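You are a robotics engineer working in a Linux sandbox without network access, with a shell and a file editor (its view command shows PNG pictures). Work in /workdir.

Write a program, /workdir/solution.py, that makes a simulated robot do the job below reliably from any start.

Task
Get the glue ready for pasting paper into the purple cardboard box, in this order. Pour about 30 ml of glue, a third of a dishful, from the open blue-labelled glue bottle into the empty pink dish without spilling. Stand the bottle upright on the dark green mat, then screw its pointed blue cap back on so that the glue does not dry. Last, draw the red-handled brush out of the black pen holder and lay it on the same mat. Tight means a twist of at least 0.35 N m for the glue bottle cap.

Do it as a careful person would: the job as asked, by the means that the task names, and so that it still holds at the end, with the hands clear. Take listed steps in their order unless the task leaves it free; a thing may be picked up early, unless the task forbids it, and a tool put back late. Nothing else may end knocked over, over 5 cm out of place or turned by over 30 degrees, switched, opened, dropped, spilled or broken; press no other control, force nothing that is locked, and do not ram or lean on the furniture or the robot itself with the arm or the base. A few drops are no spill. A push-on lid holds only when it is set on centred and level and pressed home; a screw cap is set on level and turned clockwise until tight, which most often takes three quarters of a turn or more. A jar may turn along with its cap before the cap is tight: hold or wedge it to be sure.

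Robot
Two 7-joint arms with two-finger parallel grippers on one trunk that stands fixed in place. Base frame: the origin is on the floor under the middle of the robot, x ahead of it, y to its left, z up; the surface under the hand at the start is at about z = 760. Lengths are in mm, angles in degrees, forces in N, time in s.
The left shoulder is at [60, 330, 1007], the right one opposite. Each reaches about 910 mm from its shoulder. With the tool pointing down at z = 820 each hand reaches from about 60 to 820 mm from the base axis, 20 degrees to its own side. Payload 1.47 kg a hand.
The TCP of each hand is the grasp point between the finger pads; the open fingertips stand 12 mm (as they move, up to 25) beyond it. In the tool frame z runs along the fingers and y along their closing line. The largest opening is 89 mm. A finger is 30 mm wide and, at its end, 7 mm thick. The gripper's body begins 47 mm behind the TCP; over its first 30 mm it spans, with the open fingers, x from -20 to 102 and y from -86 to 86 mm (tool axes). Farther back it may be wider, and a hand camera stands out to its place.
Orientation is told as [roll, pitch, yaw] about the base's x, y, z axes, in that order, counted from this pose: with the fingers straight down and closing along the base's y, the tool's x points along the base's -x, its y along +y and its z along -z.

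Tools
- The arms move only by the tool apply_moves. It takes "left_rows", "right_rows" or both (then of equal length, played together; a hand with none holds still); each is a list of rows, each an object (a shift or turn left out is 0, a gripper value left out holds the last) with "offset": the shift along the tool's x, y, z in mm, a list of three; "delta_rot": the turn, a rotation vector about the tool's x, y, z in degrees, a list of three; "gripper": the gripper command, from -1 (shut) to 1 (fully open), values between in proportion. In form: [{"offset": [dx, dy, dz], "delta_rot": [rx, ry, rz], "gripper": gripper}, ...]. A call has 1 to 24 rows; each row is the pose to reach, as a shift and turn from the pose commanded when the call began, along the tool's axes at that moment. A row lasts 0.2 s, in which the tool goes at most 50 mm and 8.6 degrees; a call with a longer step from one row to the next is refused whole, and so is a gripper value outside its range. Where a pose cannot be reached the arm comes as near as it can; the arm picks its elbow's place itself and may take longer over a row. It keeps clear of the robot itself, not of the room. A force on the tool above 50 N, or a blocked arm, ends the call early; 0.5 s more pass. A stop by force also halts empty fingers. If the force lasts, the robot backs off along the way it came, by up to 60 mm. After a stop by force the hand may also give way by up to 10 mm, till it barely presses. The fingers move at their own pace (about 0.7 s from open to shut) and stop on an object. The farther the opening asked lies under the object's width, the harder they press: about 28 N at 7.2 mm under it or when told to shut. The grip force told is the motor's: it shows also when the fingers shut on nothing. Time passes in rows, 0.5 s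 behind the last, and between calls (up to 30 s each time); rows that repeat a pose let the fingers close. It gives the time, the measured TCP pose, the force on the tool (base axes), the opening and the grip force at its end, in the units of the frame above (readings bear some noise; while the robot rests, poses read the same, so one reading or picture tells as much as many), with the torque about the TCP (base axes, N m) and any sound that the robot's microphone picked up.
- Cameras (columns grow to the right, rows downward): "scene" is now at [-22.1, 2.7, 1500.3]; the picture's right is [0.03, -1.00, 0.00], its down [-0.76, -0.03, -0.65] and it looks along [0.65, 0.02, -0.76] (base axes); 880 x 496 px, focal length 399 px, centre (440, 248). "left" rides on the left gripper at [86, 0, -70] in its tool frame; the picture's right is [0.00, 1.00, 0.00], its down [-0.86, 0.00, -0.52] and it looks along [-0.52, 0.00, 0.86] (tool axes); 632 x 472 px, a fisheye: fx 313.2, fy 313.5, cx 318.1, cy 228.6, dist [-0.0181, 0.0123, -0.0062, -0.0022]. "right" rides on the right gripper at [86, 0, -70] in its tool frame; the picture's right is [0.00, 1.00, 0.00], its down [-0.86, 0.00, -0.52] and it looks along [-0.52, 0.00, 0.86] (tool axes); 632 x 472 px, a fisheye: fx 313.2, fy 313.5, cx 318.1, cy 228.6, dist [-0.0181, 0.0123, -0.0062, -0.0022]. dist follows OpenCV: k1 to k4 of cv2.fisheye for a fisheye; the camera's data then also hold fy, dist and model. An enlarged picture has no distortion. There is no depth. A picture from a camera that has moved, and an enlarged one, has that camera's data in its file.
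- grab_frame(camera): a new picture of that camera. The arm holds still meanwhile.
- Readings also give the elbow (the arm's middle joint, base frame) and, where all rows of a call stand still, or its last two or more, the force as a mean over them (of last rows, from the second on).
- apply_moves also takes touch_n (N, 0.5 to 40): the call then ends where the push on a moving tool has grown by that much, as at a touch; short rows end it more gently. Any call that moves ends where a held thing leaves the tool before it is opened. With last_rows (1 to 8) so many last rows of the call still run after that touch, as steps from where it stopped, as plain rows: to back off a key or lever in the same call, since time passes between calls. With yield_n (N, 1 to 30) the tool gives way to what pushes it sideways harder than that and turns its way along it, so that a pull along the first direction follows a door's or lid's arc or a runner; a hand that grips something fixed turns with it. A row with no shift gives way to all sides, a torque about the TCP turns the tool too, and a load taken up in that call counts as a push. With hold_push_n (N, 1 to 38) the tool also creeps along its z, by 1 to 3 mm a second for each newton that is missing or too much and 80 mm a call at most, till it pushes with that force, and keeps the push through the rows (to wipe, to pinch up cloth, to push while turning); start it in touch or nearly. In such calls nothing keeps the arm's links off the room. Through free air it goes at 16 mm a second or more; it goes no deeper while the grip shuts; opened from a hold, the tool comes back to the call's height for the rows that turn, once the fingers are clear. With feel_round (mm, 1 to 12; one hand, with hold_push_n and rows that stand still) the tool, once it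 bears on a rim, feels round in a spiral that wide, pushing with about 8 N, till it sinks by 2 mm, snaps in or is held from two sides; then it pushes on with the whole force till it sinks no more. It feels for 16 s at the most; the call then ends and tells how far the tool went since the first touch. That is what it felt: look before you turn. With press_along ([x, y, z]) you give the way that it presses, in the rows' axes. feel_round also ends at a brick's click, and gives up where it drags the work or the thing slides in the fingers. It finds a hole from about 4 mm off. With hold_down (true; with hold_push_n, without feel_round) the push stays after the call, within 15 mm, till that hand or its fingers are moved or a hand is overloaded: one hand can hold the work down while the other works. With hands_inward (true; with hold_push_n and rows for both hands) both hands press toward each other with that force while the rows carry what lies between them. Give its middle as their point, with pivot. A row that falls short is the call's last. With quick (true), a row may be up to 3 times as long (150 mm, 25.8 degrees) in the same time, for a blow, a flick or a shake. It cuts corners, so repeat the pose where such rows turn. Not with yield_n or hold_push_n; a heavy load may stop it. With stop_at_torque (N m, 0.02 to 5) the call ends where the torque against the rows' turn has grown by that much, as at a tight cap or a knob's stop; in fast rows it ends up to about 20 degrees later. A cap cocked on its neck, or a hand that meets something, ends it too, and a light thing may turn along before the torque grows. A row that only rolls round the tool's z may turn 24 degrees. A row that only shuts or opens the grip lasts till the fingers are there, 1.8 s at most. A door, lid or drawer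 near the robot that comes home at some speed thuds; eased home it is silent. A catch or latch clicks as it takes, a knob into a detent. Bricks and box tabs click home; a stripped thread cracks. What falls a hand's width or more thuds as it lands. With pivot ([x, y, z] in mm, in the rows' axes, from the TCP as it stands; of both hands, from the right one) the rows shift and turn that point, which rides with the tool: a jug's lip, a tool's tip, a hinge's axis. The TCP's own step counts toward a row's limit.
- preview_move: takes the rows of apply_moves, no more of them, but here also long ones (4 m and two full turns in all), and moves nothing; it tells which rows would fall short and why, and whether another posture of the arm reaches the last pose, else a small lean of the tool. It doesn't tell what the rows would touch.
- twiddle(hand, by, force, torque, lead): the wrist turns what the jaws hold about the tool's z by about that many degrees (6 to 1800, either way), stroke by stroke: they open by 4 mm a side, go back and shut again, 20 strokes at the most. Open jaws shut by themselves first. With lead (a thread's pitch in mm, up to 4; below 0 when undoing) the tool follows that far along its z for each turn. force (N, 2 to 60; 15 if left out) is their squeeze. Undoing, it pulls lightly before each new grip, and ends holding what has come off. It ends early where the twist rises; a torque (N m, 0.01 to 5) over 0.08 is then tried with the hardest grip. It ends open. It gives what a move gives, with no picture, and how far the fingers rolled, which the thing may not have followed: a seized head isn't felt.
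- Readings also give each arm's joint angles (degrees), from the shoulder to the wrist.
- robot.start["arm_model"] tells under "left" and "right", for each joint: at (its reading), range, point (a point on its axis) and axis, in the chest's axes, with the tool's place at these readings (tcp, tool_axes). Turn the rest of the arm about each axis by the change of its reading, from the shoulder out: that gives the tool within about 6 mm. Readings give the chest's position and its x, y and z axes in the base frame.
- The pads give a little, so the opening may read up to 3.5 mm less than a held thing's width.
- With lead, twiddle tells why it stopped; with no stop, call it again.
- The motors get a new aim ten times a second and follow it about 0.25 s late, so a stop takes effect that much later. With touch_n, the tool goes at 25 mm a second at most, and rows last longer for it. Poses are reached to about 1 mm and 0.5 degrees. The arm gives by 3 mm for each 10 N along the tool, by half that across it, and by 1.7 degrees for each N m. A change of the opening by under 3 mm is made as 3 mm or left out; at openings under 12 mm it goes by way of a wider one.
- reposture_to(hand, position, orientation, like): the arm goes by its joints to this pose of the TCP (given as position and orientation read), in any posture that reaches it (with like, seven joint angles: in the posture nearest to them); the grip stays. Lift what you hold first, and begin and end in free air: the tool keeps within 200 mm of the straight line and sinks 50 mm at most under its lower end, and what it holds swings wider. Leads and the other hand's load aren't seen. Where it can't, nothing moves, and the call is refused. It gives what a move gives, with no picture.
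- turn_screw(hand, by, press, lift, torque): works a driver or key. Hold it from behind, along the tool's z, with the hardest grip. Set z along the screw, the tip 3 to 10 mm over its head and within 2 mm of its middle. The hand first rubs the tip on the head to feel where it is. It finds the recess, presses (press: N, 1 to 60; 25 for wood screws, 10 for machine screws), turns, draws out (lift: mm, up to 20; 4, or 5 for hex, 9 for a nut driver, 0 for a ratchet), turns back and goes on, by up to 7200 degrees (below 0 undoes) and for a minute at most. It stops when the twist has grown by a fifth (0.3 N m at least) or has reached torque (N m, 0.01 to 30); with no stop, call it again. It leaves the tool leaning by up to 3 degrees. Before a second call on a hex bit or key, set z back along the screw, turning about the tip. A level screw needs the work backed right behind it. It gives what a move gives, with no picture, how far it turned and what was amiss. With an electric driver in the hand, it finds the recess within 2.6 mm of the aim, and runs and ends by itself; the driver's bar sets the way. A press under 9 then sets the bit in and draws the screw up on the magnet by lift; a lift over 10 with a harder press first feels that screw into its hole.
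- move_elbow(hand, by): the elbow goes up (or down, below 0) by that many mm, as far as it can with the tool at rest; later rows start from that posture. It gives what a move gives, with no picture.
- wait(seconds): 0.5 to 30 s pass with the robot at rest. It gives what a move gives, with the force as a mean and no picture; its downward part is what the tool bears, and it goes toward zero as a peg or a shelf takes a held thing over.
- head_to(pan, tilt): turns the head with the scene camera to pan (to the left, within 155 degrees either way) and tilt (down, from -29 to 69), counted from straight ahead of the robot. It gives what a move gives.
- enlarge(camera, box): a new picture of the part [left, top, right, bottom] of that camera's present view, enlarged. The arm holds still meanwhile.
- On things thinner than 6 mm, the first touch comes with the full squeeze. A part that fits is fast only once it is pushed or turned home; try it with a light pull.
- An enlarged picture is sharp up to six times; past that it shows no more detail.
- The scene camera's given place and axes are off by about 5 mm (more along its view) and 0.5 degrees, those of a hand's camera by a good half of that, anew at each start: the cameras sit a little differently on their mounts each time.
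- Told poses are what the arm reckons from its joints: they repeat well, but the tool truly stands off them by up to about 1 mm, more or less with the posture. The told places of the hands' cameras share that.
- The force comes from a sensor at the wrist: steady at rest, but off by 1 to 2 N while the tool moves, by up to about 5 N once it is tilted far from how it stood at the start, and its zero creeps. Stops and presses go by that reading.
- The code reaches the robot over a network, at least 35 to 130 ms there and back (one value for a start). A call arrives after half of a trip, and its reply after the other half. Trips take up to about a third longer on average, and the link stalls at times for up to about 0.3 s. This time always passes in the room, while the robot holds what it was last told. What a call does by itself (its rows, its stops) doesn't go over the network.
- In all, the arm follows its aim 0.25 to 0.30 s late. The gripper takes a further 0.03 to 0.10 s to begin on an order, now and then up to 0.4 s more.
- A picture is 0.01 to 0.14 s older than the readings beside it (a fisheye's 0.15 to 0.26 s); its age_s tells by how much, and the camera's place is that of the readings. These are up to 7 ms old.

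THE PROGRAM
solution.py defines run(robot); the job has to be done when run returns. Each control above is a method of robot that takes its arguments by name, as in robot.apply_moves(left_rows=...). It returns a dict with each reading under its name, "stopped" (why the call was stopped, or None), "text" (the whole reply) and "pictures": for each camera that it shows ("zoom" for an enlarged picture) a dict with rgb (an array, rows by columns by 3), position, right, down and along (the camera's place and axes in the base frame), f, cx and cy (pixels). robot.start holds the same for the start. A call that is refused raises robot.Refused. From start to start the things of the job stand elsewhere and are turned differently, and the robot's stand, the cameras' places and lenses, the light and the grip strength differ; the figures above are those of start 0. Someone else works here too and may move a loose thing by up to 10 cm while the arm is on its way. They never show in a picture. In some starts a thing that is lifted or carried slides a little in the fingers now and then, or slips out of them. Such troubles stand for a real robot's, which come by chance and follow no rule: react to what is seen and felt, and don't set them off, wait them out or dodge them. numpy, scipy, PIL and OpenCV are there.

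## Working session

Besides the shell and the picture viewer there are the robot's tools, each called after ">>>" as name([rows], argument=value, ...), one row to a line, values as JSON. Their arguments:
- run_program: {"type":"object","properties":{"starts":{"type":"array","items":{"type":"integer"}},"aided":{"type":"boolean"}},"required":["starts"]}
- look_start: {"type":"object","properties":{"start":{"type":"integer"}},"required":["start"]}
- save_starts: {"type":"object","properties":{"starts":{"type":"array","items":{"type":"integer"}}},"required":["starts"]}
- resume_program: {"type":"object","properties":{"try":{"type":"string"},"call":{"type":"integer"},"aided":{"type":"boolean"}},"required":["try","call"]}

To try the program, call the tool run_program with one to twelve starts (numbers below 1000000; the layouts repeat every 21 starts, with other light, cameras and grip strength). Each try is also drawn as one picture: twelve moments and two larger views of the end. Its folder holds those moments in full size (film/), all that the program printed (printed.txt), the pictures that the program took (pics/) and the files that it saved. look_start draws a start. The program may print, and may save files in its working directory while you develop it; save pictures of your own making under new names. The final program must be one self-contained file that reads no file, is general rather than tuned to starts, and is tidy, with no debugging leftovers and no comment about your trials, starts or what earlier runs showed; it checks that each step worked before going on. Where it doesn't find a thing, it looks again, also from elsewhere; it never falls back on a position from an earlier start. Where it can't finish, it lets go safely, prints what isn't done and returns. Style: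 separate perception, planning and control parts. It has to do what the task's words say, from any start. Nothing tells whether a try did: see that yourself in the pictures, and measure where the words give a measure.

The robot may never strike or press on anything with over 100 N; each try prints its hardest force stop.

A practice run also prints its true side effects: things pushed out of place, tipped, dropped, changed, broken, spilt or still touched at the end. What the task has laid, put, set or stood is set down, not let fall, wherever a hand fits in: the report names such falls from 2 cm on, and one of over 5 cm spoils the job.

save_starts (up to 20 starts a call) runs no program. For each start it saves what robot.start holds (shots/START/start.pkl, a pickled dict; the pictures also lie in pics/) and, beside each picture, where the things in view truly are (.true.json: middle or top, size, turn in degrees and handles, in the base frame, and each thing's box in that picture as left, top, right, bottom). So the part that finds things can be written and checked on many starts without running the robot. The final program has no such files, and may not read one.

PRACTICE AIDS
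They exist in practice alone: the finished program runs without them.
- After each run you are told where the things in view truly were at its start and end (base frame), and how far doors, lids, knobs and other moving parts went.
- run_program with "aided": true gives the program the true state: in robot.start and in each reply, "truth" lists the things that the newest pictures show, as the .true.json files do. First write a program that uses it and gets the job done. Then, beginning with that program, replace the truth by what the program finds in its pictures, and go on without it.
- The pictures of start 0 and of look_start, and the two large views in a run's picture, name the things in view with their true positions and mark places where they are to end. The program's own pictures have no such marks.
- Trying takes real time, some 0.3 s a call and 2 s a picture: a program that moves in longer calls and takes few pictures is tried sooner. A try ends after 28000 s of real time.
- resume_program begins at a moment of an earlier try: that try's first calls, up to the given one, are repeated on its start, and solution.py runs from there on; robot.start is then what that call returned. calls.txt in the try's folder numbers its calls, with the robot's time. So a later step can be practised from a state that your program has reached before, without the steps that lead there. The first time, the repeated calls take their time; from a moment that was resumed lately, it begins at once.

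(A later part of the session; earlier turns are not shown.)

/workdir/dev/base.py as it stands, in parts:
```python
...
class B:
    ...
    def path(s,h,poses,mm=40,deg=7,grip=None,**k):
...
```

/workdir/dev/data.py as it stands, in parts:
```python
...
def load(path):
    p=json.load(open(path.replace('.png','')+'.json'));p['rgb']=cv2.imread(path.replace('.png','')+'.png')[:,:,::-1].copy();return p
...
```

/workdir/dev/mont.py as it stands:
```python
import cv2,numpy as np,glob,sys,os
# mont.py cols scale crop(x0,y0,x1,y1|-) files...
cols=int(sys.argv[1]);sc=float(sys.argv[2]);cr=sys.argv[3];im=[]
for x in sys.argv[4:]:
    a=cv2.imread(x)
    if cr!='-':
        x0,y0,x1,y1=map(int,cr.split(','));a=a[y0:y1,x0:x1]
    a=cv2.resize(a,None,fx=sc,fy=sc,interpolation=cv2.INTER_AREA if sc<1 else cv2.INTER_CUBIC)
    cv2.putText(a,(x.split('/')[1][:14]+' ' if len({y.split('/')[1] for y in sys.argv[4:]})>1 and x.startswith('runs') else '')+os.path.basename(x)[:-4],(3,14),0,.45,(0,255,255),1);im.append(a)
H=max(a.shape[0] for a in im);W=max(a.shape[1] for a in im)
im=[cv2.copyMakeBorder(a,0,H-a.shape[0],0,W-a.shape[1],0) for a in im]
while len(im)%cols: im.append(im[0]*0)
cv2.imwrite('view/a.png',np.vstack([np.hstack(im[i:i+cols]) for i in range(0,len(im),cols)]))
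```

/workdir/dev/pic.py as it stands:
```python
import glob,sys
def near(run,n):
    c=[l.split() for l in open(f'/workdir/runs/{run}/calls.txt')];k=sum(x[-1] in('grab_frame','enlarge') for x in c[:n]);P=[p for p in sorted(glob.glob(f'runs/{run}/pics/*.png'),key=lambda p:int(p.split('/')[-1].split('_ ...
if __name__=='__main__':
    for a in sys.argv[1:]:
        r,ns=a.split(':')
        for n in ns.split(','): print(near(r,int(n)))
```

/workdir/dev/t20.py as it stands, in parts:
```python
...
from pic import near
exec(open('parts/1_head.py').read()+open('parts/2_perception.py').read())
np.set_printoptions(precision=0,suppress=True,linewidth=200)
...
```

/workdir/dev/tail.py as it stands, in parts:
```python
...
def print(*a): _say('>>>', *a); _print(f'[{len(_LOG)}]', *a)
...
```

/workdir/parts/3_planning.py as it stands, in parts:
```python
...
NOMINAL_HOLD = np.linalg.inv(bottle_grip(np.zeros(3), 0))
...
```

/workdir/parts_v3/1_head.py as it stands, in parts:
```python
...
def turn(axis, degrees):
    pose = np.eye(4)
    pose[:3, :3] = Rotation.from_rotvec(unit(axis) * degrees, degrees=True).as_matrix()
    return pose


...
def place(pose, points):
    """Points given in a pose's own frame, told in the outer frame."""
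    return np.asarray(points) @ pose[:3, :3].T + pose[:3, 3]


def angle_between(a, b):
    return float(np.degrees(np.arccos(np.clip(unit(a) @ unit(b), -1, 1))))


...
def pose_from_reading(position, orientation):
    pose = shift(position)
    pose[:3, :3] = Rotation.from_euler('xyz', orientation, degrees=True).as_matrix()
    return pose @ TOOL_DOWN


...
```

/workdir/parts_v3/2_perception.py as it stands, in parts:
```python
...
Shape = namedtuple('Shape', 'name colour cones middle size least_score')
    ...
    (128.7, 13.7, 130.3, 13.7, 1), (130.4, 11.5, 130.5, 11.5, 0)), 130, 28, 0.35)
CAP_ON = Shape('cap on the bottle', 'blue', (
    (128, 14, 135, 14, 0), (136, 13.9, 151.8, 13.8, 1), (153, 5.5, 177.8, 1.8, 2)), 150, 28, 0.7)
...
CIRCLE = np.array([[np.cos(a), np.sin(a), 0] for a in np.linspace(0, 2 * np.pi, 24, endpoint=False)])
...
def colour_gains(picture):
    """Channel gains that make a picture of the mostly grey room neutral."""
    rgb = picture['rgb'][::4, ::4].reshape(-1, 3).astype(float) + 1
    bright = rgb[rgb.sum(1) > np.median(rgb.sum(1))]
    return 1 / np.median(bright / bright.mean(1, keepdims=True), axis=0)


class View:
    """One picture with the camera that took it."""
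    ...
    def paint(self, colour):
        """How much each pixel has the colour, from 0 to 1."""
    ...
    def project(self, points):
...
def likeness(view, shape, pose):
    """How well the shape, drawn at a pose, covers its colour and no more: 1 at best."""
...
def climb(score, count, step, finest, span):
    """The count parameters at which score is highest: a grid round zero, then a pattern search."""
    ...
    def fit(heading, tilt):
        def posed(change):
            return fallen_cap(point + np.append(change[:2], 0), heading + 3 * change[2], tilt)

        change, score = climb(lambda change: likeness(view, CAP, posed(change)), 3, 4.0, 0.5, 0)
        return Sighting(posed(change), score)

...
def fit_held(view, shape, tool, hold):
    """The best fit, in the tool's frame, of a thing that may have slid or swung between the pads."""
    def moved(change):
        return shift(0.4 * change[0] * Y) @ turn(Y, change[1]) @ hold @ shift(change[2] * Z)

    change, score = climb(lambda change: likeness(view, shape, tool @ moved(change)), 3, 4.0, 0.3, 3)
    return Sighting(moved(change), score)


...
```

```bash
cd /workdir && python3 dev/mont.py 3 0.7 - $(python3 dev/pic.py 025_start54:21 025_start55:21 025_start58:21 024_start54:21 024_start55:21 024_start58:21) && for r in 025_start54 024_start54 025_start58 024_start58; do echo == $r; head -9 runs/$r/dev.txt | cut -c1-150; done
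```

```text
== 025_start54
[6] find scene glue bottle [524.1   7.3 760. ]  true ([526.0, 16.0, 834.0], 0) 
[7] find scene dish [364.8  17.  760. ]  true ([369.0, 24.0, 777.0], 0) 
[8] find scene cap [ 424.2 -238.   760. ]  true ([430.0, -230.0, 781.0], 0) 
[8] steps_done 0 t=6.5 
[8] choose plan_bottle: left merit 0.45 (45, (20, 1), 30) [ 68.  33.   2.  83. -57. 100. 125.] (47s)
[13] find left glue bottle [528.5  15.7 760. ]  true ([526.0, 16.0, 834.0], 0) 
[16] find left glue bottle [529.4  16.3 760. ]  true ([526.0, 16.0, 834.0], 0) 
[19] shut_on glue bottle 50.4 [527.2  13.7 833.7] F [-2.1  0.1 -0.9]  
[21] fit_held neck ring [-49.7   1.6  30.3] lean 60.9 score 0.34 
== 024_start54
[6] find scene glue bottle [523.7   7.2 760. ]  true ([526.0, 16.0, 834.0], 0) 
[7] find scene dish [364.8  17.  760. ]  true ([369.0, 24.0, 777.0], 0) 
[8] find scene cap [ 424.  -237.9  760. ]  true ([430.0, -230.0, 781.0], 0) 
[8] steps_done 0 t=5.6 
[8] choose handle the bottle: left merit 0.45 (45, (20, 1), 30) [ 68.  33.   2.  83. -57. 100. 125.] (22s)
[13] find left glue bottle [528.6  15.7 760. ]  true ([526.0, 16.0, 834.0], 0) 
[16] find left glue bottle [530.   16.5 760. ]  true ([526.0, 16.0, 834.0], 0) 
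[19] shut_on glue bottle 50.4 [526.9  13.6 833.8] F [-1.2 -0.4 -3.3]  
[21] fit_held neck ring [-64.1   2.1  34.1] lean 64.1 score 0.65 
== 025_start58
[6] find scene glue bottle [417.    1.5 760. ]  true ([410.0, 9.0, 834.0], 0) 
[7] find scene dish [375.4 136.6 760. ]  true ([370.0, 146.0, 777.0], 0) 
[8] find scene cap [ 438.  -139.1  760. ]  true ([430.0, -130.0, 781.0], 0) 
[8] steps_done 0 t=6.7 
[8] choose plan_bottle: left merit 0.44 (45, (20, 1), 45) [ 76.  28.   7.  89. -52. 108. 132.] (66s)
[13] find left glue bottle [411.1  12.1 760. ]  true ([410.0, 9.0, 834.0], 0) 
[16] find left glue bottle [411.8  13.5 760. ]  true ([410.0, 9.0, 834.0], 0) 
[19] shut_on glue bottle 51.2 [408.6  10.3 833.6] F [-1.  -0.1  0.7]  
[21] fit_held neck ring [-51.1  -1.   31.7] lean 61.1 score 0.36 
== 024_start58
[6] find scene glue bottle [417.4   1.5 760. ]  true ([410.0, 9.0, 834.0], 0) 
[7] find scene dish [375.3 136.5 760. ]  true ([370.0, 146.0, 777.0], 0) 
[8] find scene cap [ 437.9 -139.   760. ]  true ([430.0, -130.0, 781.0], 0) 
[8] steps_done 0 t=5.1 
[8] choose handle the bottle: left merit 0.44 (45, (20, 1), 45) [ 76.  28.   6.  89. -52. 108. 132.] (46s)
[13] find left glue bottle [410.8  11.9 760. ]  true ([410.0, 9.0, 834.0], 0) 
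[16] find left glue bottle [412.1  13.4 760. ]  true ([410.0, 9.0, 834.0], 0) 
[19] shut_on glue bottle 51.2 [409.2   9.6 833.4] F [-1.2 -0.3  0.9]  
[21] fit_held neck ring [-62.7  -0.7  34.3] lean 63.5 score 0.63 
```

View /workdir/view/a.png

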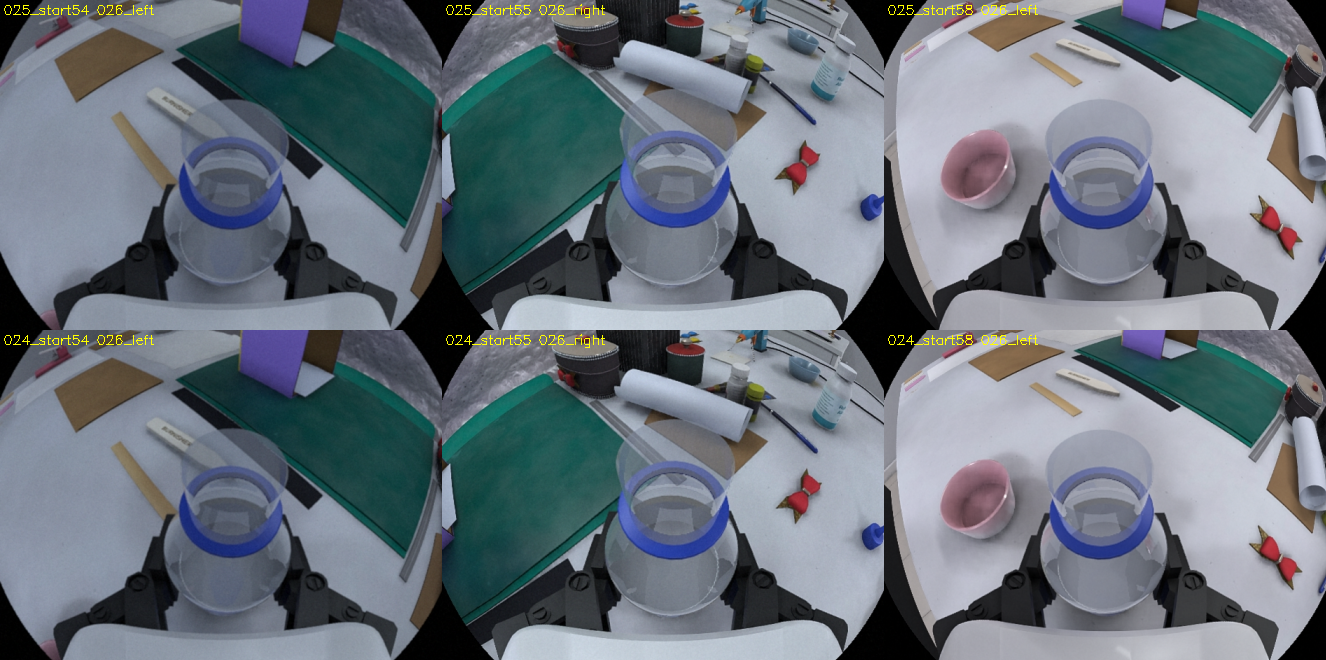

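```bash
cd /workdir && cat dev/data.py && ls runs | sed 's/_start.*//' | uniq -c && ls runs/025_start54 && python3 - <<'EOF'
import pickle
L=pickle.load(open('/workdir/runs/025_start54/log.pkl','rb'))
print(L[20][0],[t for t in L[20][2]['truth'] if t['name']=='glue bottle'])
print(list(L[20][2].keys()))
EOF
```

```text
import json,cv2,numpy as np,pickle,glob
def load(path):
    p=json.load(open(path.replace('.png','')+'.json'));p['rgb']=cv2.imread(path.replace('.png','')+'.png')[:,:,::-1].copy();return p
def truth(s):
    T={t['name']:t for c in ('scene','left','right') for t in json.load(open(f'shots/{s}/pics/000_{c}.true.json'))['things']}
    m=np.array(T['craft mat']['centre'])-[779,186,764]
    o={k:np.array(T[n]['centre'][:2]+[760.]) for k,n in (('bottle','glue bottle'),('dish','mixing dish'),('cap','glue bottle cap'))}
    o['shift']=m;o['alcohol']=np.array([510,-290,760.])+m;return o
def start(s): return pickle.load(open(f'shots/{s}/start.pkl','rb'))
      1 003
      1 004
      1 005
      1 006
      1 007
      1 008
      1 009
      1 010
      1 011
     12 012
      9 013
      1 014
     12 015
      8 016
      3 017
     12 018
     12 019
      8 020
      3 021
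     11 022
     10 023
     12 024
     12 025
calls.txt
dev.txt
film
film.png
log.pkl
pics
printed.txt
solution.py
grab_frame [{'name': 'glue bottle', 'centre': [528.0, 15.0, 834.0], 'size': [52.0, 52.0, 148.0], 'yaw': -123.0, 'tilt': 1, 'foot_top_z': [760.0, 908.0]}]
['stopped', 'text', 'taken', 'truth']
```

```bash
cd /workdir && cat > dev/heldset.py <<'EOF'
# collects the pictures behind each fit_held of the neck ring, with the tool's pose and the truth
import sys,re;sys.path.insert(0,'dev')
from data import *
from pic import near
exec(''.join(open(f).read() for f in sorted(glob.glob('parts/[12]*.py'))))
out=[]
for d in sorted(glob.glob('runs/0[12]*_start*')):
    run=d[5:]
    if int(run[:3])<18: continue
    try: L=pickle.load(open(d+'/log.pkl','rb'));txt=open(d+'/dev.txt').read()
    except Exception: continue
    for m in re.finditer(r'\[(\d+)\] fit_held neck ring \[(.*?)\] lean (\S+) score (\S+)',txt):
        n=int(m[1]);name,k,r=L[n-1]
        if name!='grab_frame': print('skip',run,n,name);continue
        h=k['camera'];rd=L[n-2][2];tool=pose_from_reading(rd[h+'_position'],rd[h+'_orientation'])
        t=[t for t in r.get('truth') or [] if t['name']=='glue bottle']
        out.append(dict(run=run,n=n,hand=h,tool=tool,pic=near(run,n),truth=t[0] if t else None,fit=np.array(m[2].split(),float),lean=float(m[3]),score=float(m[4])))
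pickle.dump(out,open('dev/heldset.pkl','wb'));print(len(out),sum(o['truth'] is not None for o in out))
np.set_printoptions(precision=0,suppress=True,linewidth=200)
last=None
for o in out:
    if o['truth'] is None: continue
    c=place(np.linalg.inv(o['tool']),o['truth']['centre'])
    if o['run']!=last: print('\n'+o['run'],end=' ');last=o['run'];c0=c
    ax=np.array([np.sin(np.radians(65)),0,-np.cos(np.radians(65))])
    print('%.0f/%.0f'%((c-c0)@ax,(o['fit']-[-64,0,34])@ax),end=' ')
EOF
python3 dev/heldset.py | cut -c1-170
```

```text
352 352

018_start54 0/1 -0/1 -0/1 0/3 0/1 -3/-1 -3/-1 -3/-1 -3/-1 -3/-1 
018_start55 0/6 1/6 1/6 0/6 0/7 1/5 0/17 1/21 0/17 
018_start56 0/4 1/4 1/4 -0/2 0/4 -0/4 -0/5 0/3 -0/3 
018_start57 0/1 1/2 1/2 -0/2 -1/1 -1/1 -1/1 -1/2 -1/1 
018_start58 0/2 0/1 0/1 1/3 0/2 0/3 1/4 1/3 -0/1 0/0 
018_start59 0/-1 0/0 0/0 1/0 0/2 0/2 1/-0 -0/4 1/-0 
018_start60 0/12 0/10 0/11 1/12 0/11 0/10 0/9 0/7 0/14 0/12 
018_start61 0/-0 0/-0 0/-0 -0/-1 1/0 0/0 0/-1 1/1 0/-0 
018_start62 0/1 -0/-3 -0/-3 0/0 -0/-1 0/0 -0/-2 -0/-2 0/-3 
018_start63 0/-2 0/-2 0/-2 -0/-2 -0/-1 -0/-2 -0/-1 -1/-1 0/-3 
018_start64 0/17 1/17 1/17 -1/16 -0/15 -1/13 -0/14 -0/17 0/14 
018_start65 0/-1 -0/-1 -0/-0 -0/-2 0/-1 0/-1 -0/-2 -0/-1 1/-1 
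024_start54 0/-0 -0/1 -0/1 1/2 0/2 1/2 0/3 0/4 -1/0 -1/-0 0/0 1/1 1/1 0/1 
024_start55 0/16 -0/15 -0/15 -4/2 -4/2 -4/2 -4/2 -4/4 -5/5 -4/1 -5/0 -9/-3 
024_start56 0/10 -0/4 -0/4 -2/3 -2/3 -3/2 -3/1 -3/1 -2/1 -3/1 
024_start57 0/5 -0/6 -0/6 -1/5 -0/7 -0/6 -0/3 -1/4 -1/7 -1/2 
024_start58 0/1 0/0 0/0 0/1 0/2 0/0 -0/2 -0/1 0/4 -0/5 1/6 
024_start59 0/-0 -0/1 -0/1 -0/-1 0/-1 -0/-1 0/-1 0/-1 -0/-1 1/-0 
024_start60 0/12 0/13 0/13 0/12 0/11 -0/10 1/13 0/14 -0/14 0/13 
024_start61 0/-0 -0/-0 -0/-1 0/0 -0/0 -0/0 -0/-0 0/-0 0/1 0/1 0/0 
024_start62 0/-1 0/-1 0/-1 -0/-2 -1/-2 -1/-3 -1/-3 0/-2 -1/-3 
024_start63 0/-3 0/-3 0/-3 0/-2 0/-2 0/-2 -0/10 0/2 1/-2 0/-2 -0/-1 -7/-7 
024_start64 0/4 0/4 0/4 -26/-12 -26/-21 
024_start65 0/-1 0/-1 0/-2 1/-2 0/-1 -0/-2 0/-1 0/-1 0/0 0/-2 
025_start54 0/15 1/15 1/15 -1/-1 -1/-1 -1/-1 -2/-0 -1/-1 -2/-0 -2/-1 -3/-1 -2/-0 
025_start55 0/15 0/16 0/16 -0/11 -0/16 -0/15 0/16 -0/16 -1/4 -1/3 
025_start56 0/4 -0/4 -0/4 -1/4 0/4 -0/4 -0/4 -0/4 -0/3 
025_start57 0/1 -0/3 -0/3 -0/3 -0/3 -0/1 -1/2 -1/2 -1/2 -1/1 
025_start58 0/13 1/12 1/12 1/12 1/5 -0/3 1/3 1/3 1/5 0/1 -4/-3 
025_start59 0/-0 0/-0 0/-0 1/1 0/-0 -0/-1 0/-0 0/-0 -0/-1 0/-1 
025_start60 0/13 1/14 1/14 0/13 1/10 0/13 -0/12 0/13 0/12 1/13 -0/14 
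025_start61 0/-1 -0/-1 -0/-1 1/-0 0/0 0/0 -0/-0 1/2 -0/-0 
025_start62 0/-3 -1/-4 -1/-4 -1/-4 -1/-3 -1/-2 -1/-3 -1/-3 -0/-4 -0/-3 -1/-3 
025_start63 0/-2 -0/-2 -0/-2 -0/-1 -0/0 -0/-1 -0/-0 -0/1 0/-1 
025_start64 0/17 -0/15 -0/15 -28/5 -29/-6 
025_start65 0/-2 0/-2 0/-2 -0/-1 0/-0 0/-1 0/-1 -0/0 0/-1 0/-2 
```

```bash
cd /workdir && cat > dev/t30.py <<'EOF'
import sys;sys.path.insert(0,'dev')
from data import *
exec(''.join(open(f).read() for f in sorted(glob.glob('parts/[123]*.py'))))
np.set_printoptions(precision=1,suppress=True,linewidth=200)
H=pickle.load(open('dev/heldset.pkl','rb'))
_G={}
def view_of(o):
    k=o['run'],o['hand']
    if k not in _G: _G[k]=colour_gains(load(f"runs/{o['run']}/pics/000_{o['hand']}"))
    return View(load(o['pic']),_G[k])
def true_hold(o):
    c=place(np.linalg.inv(o['tool']),o['truth']['centre']);h=NOMINAL_HOLD.copy();h[:3,3]=c-74*h[:3,2];return h
if __name__=='__main__':
    tiles=[]
    for run,i in (('025_start54',0),('025_start55',0),('025_start60',0),('025_start64',0),('025_start59',0),('025_start55',5),('024_start55',11),('025_start62',5)):
        o=[o for o in H if o['run']==run][i];v=view_of(o);P=o['tool']@true_hold(o)
        im=np.uint8(np.clip(v.rgb*1.5,0,255))[:,:,::-1].copy();m=cv2.cvtColor(np.uint8(v.paint('blue')*255),cv2.COLOR_GRAY2BGR)
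        for z,r in ((128,14),(131,14),(131,11)):
            cv2.polylines(m,[np.int32(v.project(place(P,z*Z+r*CIRCLE))*16)],True,(0,0,255),1,shift=4)
        tiles.append(np.vstack([im[130:360,200:430],m[130:360,200:430]]))
    cv2.imwrite('view/a.png',np.vstack([np.hstack(tiles[:4]),np.hstack(tiles[4:])]))
EOF
python3 dev/t30.py
```

```text
(no output)
```

View /workdir/view/a.png

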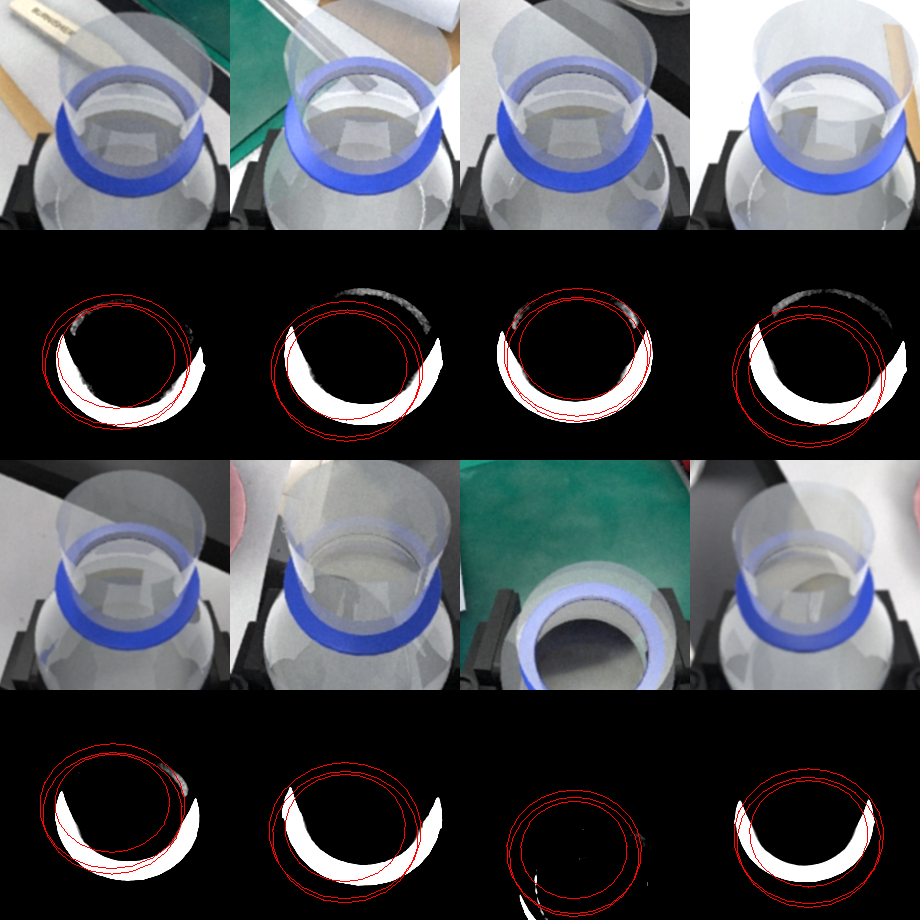

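```bash
cd /workdir && cat > dev/t31.py <<'EOF'
import sys;sys.path.insert(0,'dev')
from t30 import *
V={'a':((128,14,131,14,1),(131,11,148,11,0)),'b':((128.5,13.8,130.5,13.8,1),(130.6,11.2,148,11.2,0))}
ax=NOMINAL_HOLD[:3,2]
k=sys.argv[1];S=Shape('neck ring','blue',V[k],130,28,.35);last=None;E=[];SC=[];LE=[]
for o in H:
    if o['run']<'024': continue
    v=view_of(o);t=true_hold(o)
    if o['run']!=last or np.linalg.norm(o['tool'][:3,3]-prev)>0 and o['n']-pn>25: seen=NOMINAL_HOLD;first=True
    if o['run']!=last: print('\n'+o['run'],end=' ');last=o['run']
    prev=o['tool'][:3,3];pn=o['n']
    seen,sc=fit_held(v,S,o['tool'],seen);lean=np.degrees(np.arctan2(seen[0,2],-seen[2,2]))
    e=(place(seen,74*Z)-place(t,74*Z))@ax
    if first: e0,l0=e,lean;first=False;print('[%.0f %.0f]'%(e,lean),end=' ')
    print('%.0f/%.0f/%.0f'%(e-e0,lean-l0,sc*100),end=' ');E.append(e-e0);SC.append(sc)
print('\n',np.percentile(np.abs(E),[50,90,97]),np.percentile(SC,[3,10,50])*100)
EOF
(python3 dev/t31.py a > /tmp/a.txt & python3 dev/t31.py b > /tmp/b.txt; wait); cut -c1-175 /tmp/a.txt; tail -1 /tmp/b.txt
```

```text
024_start54 [-0 65] 0/0/92 1/-1/93 1/-1/93 -0/-1/92 1/-1/92 -0/-0/92 0/-0/92 1/-1/92 1/-4/96 1/-4/96 [1 64] 0/0/95 -1/0/95 -1/0/95 0/0/95 
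024_start55 [4 64] 0/0/94 1/0/93 1/0/93 -0/-6/97 0/-6/97 0/-6/97 0/-6/97 -17/-9/67 -0/-8/97 -1/-8/96 -2/-8/95 7/-12/95 
024_start56 [3 63] 0/0/96 0/0/95 0/0/95 0/-3/96 -0/-3/97 -0/-5/97 -0/-6/97 0/-6/97 -1/-5/98 -0/-6/96 
024_start57 [1 64] 0/0/93 -0/0/94 -0/0/94 -0/0/93 -0/0/93 -1/0/94 -1/0/93 -1/0/93 1/0/93 2/-0/95 
024_start58 [-1 64] 0/0/92 0/0/92 0/0/92 0/-0/93 0/-1/93 0/-0/93 1/-0/93 1/-1/93 0/0/92 1/0/93 0/0/94 
024_start59 [-1 65] 0/0/93 -0/0/93 0/0/93 -1/0/91 -1/0/89 -1/0/90 -1/0/90 -1/0/91 -1/0/94 -1/0/95 
024_start60 [3 64] 0/0/94 1/0/94 0/0/94 -1/0/92 -0/0/93 1/0/92 -1/0/94 -0/0/93 -0/0/93 -0/0/95 
024_start61 [-1 64] 0/0/93 0/0/93 0/0/93 0/0/93 0/0/93 -0/0/93 0/-0/93 0/-0/93 0/0/93 -0/0/95 1/0/93 
024_start62 [-4 67] 0/0/92 -0/0/91 -0/0/91 1/-1/89 1/-1/89 1/-1/90 1/-1/89 2/-1/89 1/-1/95 
024_start63 [-2 66] 0/0/92 -0/0/90 -0/0/90 [-3 65] 0/0/93 0/0/86 0/0/86 2/-2/94 -1/-2/95 1/-3/94 0/-3/95 3/-3/92 1/-11/97 
024_start64 [4 64] 0/0/93 0/0/92 0/0/92 1/3/56 -3/6/59 
024_start65 [-2 66] 0/0/94 -1/0/93 -1/0/93 -1/-0/92 -0/-0/92 -0/-0/92 -1/0/92 -1/-0/93 -0/-0/94 0/-0/95 
025_start54 [-0 64] 0/0/93 0/0/94 1/0/93 -1/-6/97 -1/-6/97 -0/-6/97 0/-6/97 -0/-6/97 1/-6/97 -0/-8/98 1/-8/97 1/-8/97 
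025_start55 [4 64] 0/0/94 0/0/93 0/0/93 1/0/93 1/0/93 1/0/92 0/0/93 1/0/92 0/-2/95 0/-3/96 
025_start56 [3 63] 0/0/95 0/0/95 -0/0/95 0/-1/95 -1/-0/95 -0/-1/95 -0/-1/95 0/-1/95 0/-2/95 
025_start57 [1 64] 0/0/93 0/0/93 0/0/93 -0/0/92 0/0/92 -0/0/93 0/0/93 -0/0/93 1/0/93 1/0/95 
025_start58 [-0 64] 0/0/93 -1/0/93 -1/0/93 -0/-0/93 -0/-1/93 1/-0/93 -0/-0/93 0/-1/94 -1/-0/93 0/-0/94 0/-6/97 
025_start59 [-1 66] 0/0/93 1/-0/93 1/-0/93 -1/0/91 -1/0/91 -1/0/90 -1/0/90 -1/0/90 -0/-0/94 -0/-0/94 
025_start60 [3 64] 0/0/94 0/0/94 -0/0/95 0/0/92 -0/0/93 -0/0/93 0/0/93 -1/0/93 -1/0/93 -0/0/93 1/0/95 
025_start61 [-1 65] 0/0/93 -0/-0/93 -0/-0/93 -0/-0/93 -0/-0/93 -1/-0/93 0/-0/92 -0/-0/94 1/0/94 
025_start62 [-3 68] 0/0/90 -2/-0/92 -1/-0/91 -1/-0/91 -0/-1/89 0/-1/90 0/-1/89 0/-1/90 -0/-1/89 2/-1/88 0/-2/95 
025_start63 [-2 65] 0/0/92 -0/0/91 -0/0/91 -0/-0/94 -1/0/93 -0/-0/93 -1/0/93 -1/0/94 -0/0/95 
025_start64 [4 64] 0/0/94 0/-0/93 0/-0/93 10/31/65 11/30/63 
025_start65 [-2 66] 0/0/94 0/0/94 0/0/93 0/0/92 -1/0/92 -1/0/92 -1/0/92 0/0/92 -0/0/94 1/0/92 
 [0.4 1.1 1.7] [87.8 90.3 93.2]
 [0.7 2.3 6.2] [87.1 92.6 96.2]
```

```bash
cd /workdir && python3 - <<'EOF'
p='parts/2_perception.py'; s=open(p).read()
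def rep(a,b):
    global s
    assert s.count(a)==1,a
    s=s.replace(a,b)
rep("""CAP_ON = Shape(""","""NECK = Shape('neck', 'blue', (
    (128, 14, 131, 14, 1), (131, 11, 148, 11, 0)), 130, 28, 0.9)
CAP_ON = Shape(""")
rep("""    change, score = climb(lambda change: likeness(view, shape, tool @ moved(change)), 3, 4.0, 0.3, 3)
""","""    fits = [climb(lambda change: likeness(view, shape, tool @ moved(change)), 3, 4.0, 0.3, span) for span in (0, 3)]
    change, score = max(fits, key=lambda fit: fit[1])
""")
open(p,'w').write(s)
EOF
cat > dev/t32.py <<'EOF'
import sys;sys.path.insert(0,'dev')
from t30 import *
ax=NOMINAL_HOLD[:3,2];last=None
for o in H:
    if o['run'] not in sys.argv[1:]: continue
    v=view_of(o);t=true_hold(o);first=o['run']!=last or o['n']-pn>25
    if first: seen=NOMINAL_HOLD;print('\n'+o['run'],end=' ');last=o['run']
    pn=o['n'];seen,sc=fit_held(v,NECK,o['tool'],seen)
    if first: s0=seen;h0=t
    h=seen@np.linalg.inv(s0)@h0;P=o['tool']@h
    print('[%d] e%s tilt %.0f/%d s%.0f'%(o['n'],np.round(place(P,74*Z)-o['truth']['centre']).astype(int),angle_between(P[:3,2],Z),o['truth']['tilt'],sc*100),end='; ')
EOF
python3 dev/t32.py 024_start55 024_start63 025_start54 025_start58 025_start64 018_start55
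```

```text
018_start55 [22] e[0 0 0] tilt 0/0 s91; [26] e[-1  0  0] tilt 0/0 s91; [28] e[-1  0  0] tilt 1/0 s92; [32] e[0 0 0] tilt 55/55 s92; [43] e[-1  0  0] tilt 55/55 s92; [54] e[-1  0  0] tilt 55/55 s92; [65] e[-2 -2 -1] tilt 53/54 s95; [71] e[-1 -2  1] tilt 1/4 s94; [78] e[ 1 -2  1] tilt 1/4 s94; 
024_start55 [21] e[0 0 0] tilt 0/0 s94; [25] e[0 0 1] tilt 0/0 s93; [27] e[0 0 1] tilt 0/0 s93; [31] e[-2 -3 -2] tilt 51/53 s97; [42] e[-1 -3 -1] tilt 53/55 s97; [53] e[-1 -3 -2] tilt 53/55 s97; [64] e[-1 -3 -2] tilt 53/54 s97; [75] e[-11   6 -12] tilt 51/52 s67; [86] e[-1 -1 -1] tilt 53/53 s97; [97] e[-1  0 -1] tilt 53/53 s96; [103] e[ 0 -1 -2] tilt 3/3 s95; [109] e[ 3 -2  3] tilt 7/5 s97; 
024_start63 [21] e[0 0 0] tilt 0/0 s92; [25] e[0 1 0] tilt 1/0 s90; [27] e[0 1 0] tilt 1/0 s90; 
024_start63 [53] e[0 0 0] tilt 0/0 s93; [57] e[0 0 0] tilt 0/0 s86; [59] e[0 0 0] tilt 0/0 s86; [63] e[-1 -2  0] tilt 54/55 s94; [74] e[-2 -1 -2] tilt 56/58 s95; [85] e[-1 -2 -1] tilt 55/57 s94; [96] e[-1 -2 -1] tilt 55/56 s95; [102] e[-1 -2  3] tilt 0/2 s92; [108] e[ 3 -5  1] tilt 8/2 s97; 
025_start54 [21] e[0 0 0] tilt 0/1 s93; [25] e[0 0 0] tilt 0/1 s94; [27] e[0 0 1] tilt 0/1 s93; [31] e[-1  1 -1] tilt 51/53 s97; [42] e[-1  2 -1] tilt 53/54 s97; [53] e[-1  1  0] tilt 53/54 s97; [64] e[0 2 0] tilt 53/54 s97; [75] e[-1  2 -1] tilt 54/55 s97; [86] e[0 2 0] tilt 53/54 s97; [97] e[-1  1  0] tilt 52/53 s98; [103] e[-1  2  1] tilt 3/2 s97; [109] e[1 1 0] tilt 3/1 s97; 
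025_start58 [21] e[0 0 0] tilt 0/0 s93; [25] e[0 0 0] tilt 0/0 s93; [27] e[0 0 0] tilt 0/0 s93; [30] e[0 0 0] tilt 55/55 s93; [41] e[0 0 0] tilt 55/55 s93; [52] e[1 0 0] tilt 54/54 s93; [63] e[0 0 0] tilt 54/54 s93; [74] e[0 0 0] tilt 54/54 s94; [85] e[-1  0  0] tilt 54/54 s93; [91] e[0 0 0] tilt 1/1 s94; [97] e[3 2 0] tilt 8/4 s97; 
025_start64 [21] e[0 0 0] tilt 0/0 s94; [25] e[1 0 0] tilt 0/0 s93; [27] e[1 0 0] tilt 0/0 s93; [31] e[-14 -30  14] tilt 34/7 s65; [37] e[-29 -21   7] tilt 18/9 s63; 
```

```bash
cd /workdir && cat > dev/t33.py <<'EOF'
import sys;sys.path.insert(0,'dev')
from t30 import *
tiles=[]
for a in sys.argv[1:]:
    run,n=a.split(':');o=[o for o in H if o['run']==run and o['n']==int(n)][0];v=view_of(o)
    seen,sc=fit_held(v,NECK,o['tool'],turn(Y,0)@NOMINAL_HOLD);P=o['tool']@seen
    im=np.uint8(np.clip(v.rgb*1.3,0,255))[:,:,::-1].copy();m=cv2.cvtColor(np.uint8(v.paint('blue')*255),cv2.COLOR_GRAY2BGR)
    for z,r in ((128,14),(131,11),(148,11)):
        cv2.polylines(m,[np.int32(v.project(place(P,z*Z+r*CIRCLE))*16)],True,(0,0,255),1,shift=4)
    tiles.append(np.vstack([im[150:440,190:450],m[150:440,190:450]]));print(a,sc)
cv2.imwrite('view/a.png',np.hstack(tiles))
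EOF
python3 dev/t33.py 024_start55:64 024_start55:75 024_start55:109 025_start58:97 025_start58:91
```

```text
024_start55:64 0.9746527336537838
024_start55:75 0.972567340824753
024_start55:109 0.8855549599975348
025_start58:97 0.969750486779958
025_start58:91 0.9361835289746523
```

View /workdir/view/a.png

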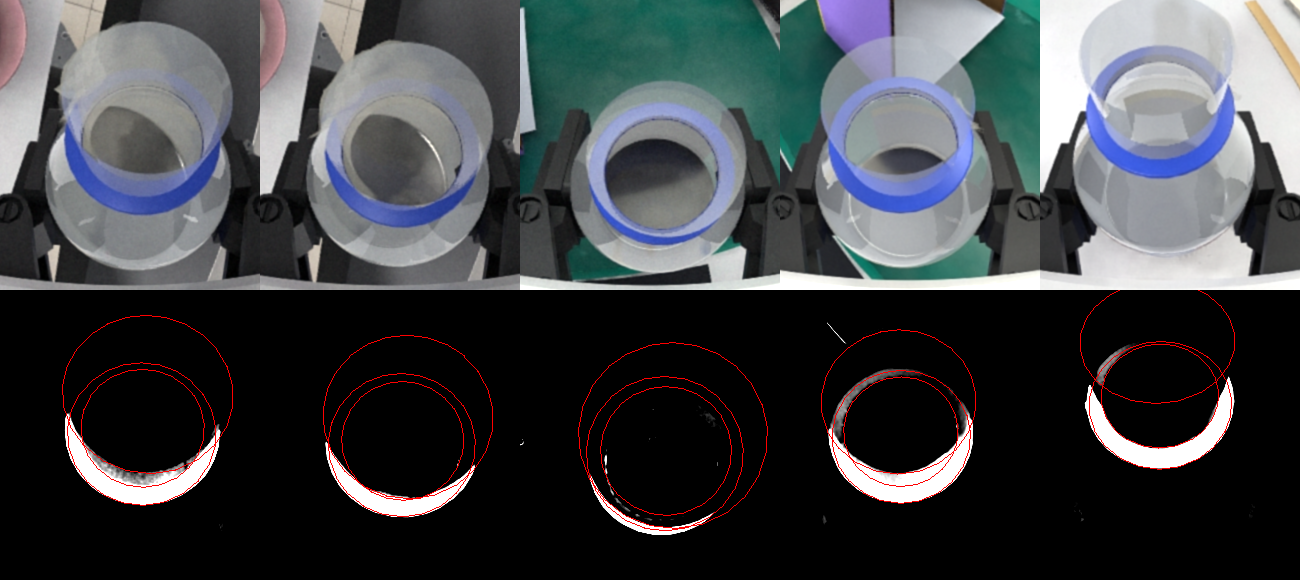

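```bash
cd /workdir && python3 dev/mont.py 4 0.55 - $(python3 dev/pic.py 025_start65:139,142,163,167) ; python3 dev/pic.py 025_start65:139,142,163,167
```

```text
runs/025_start65/pics/166_zoom.png
runs/025_start65/pics/169_zoom.png
runs/025_start65/pics/191_zoom.png
runs/025_start65/pics/195_zoom.png
```

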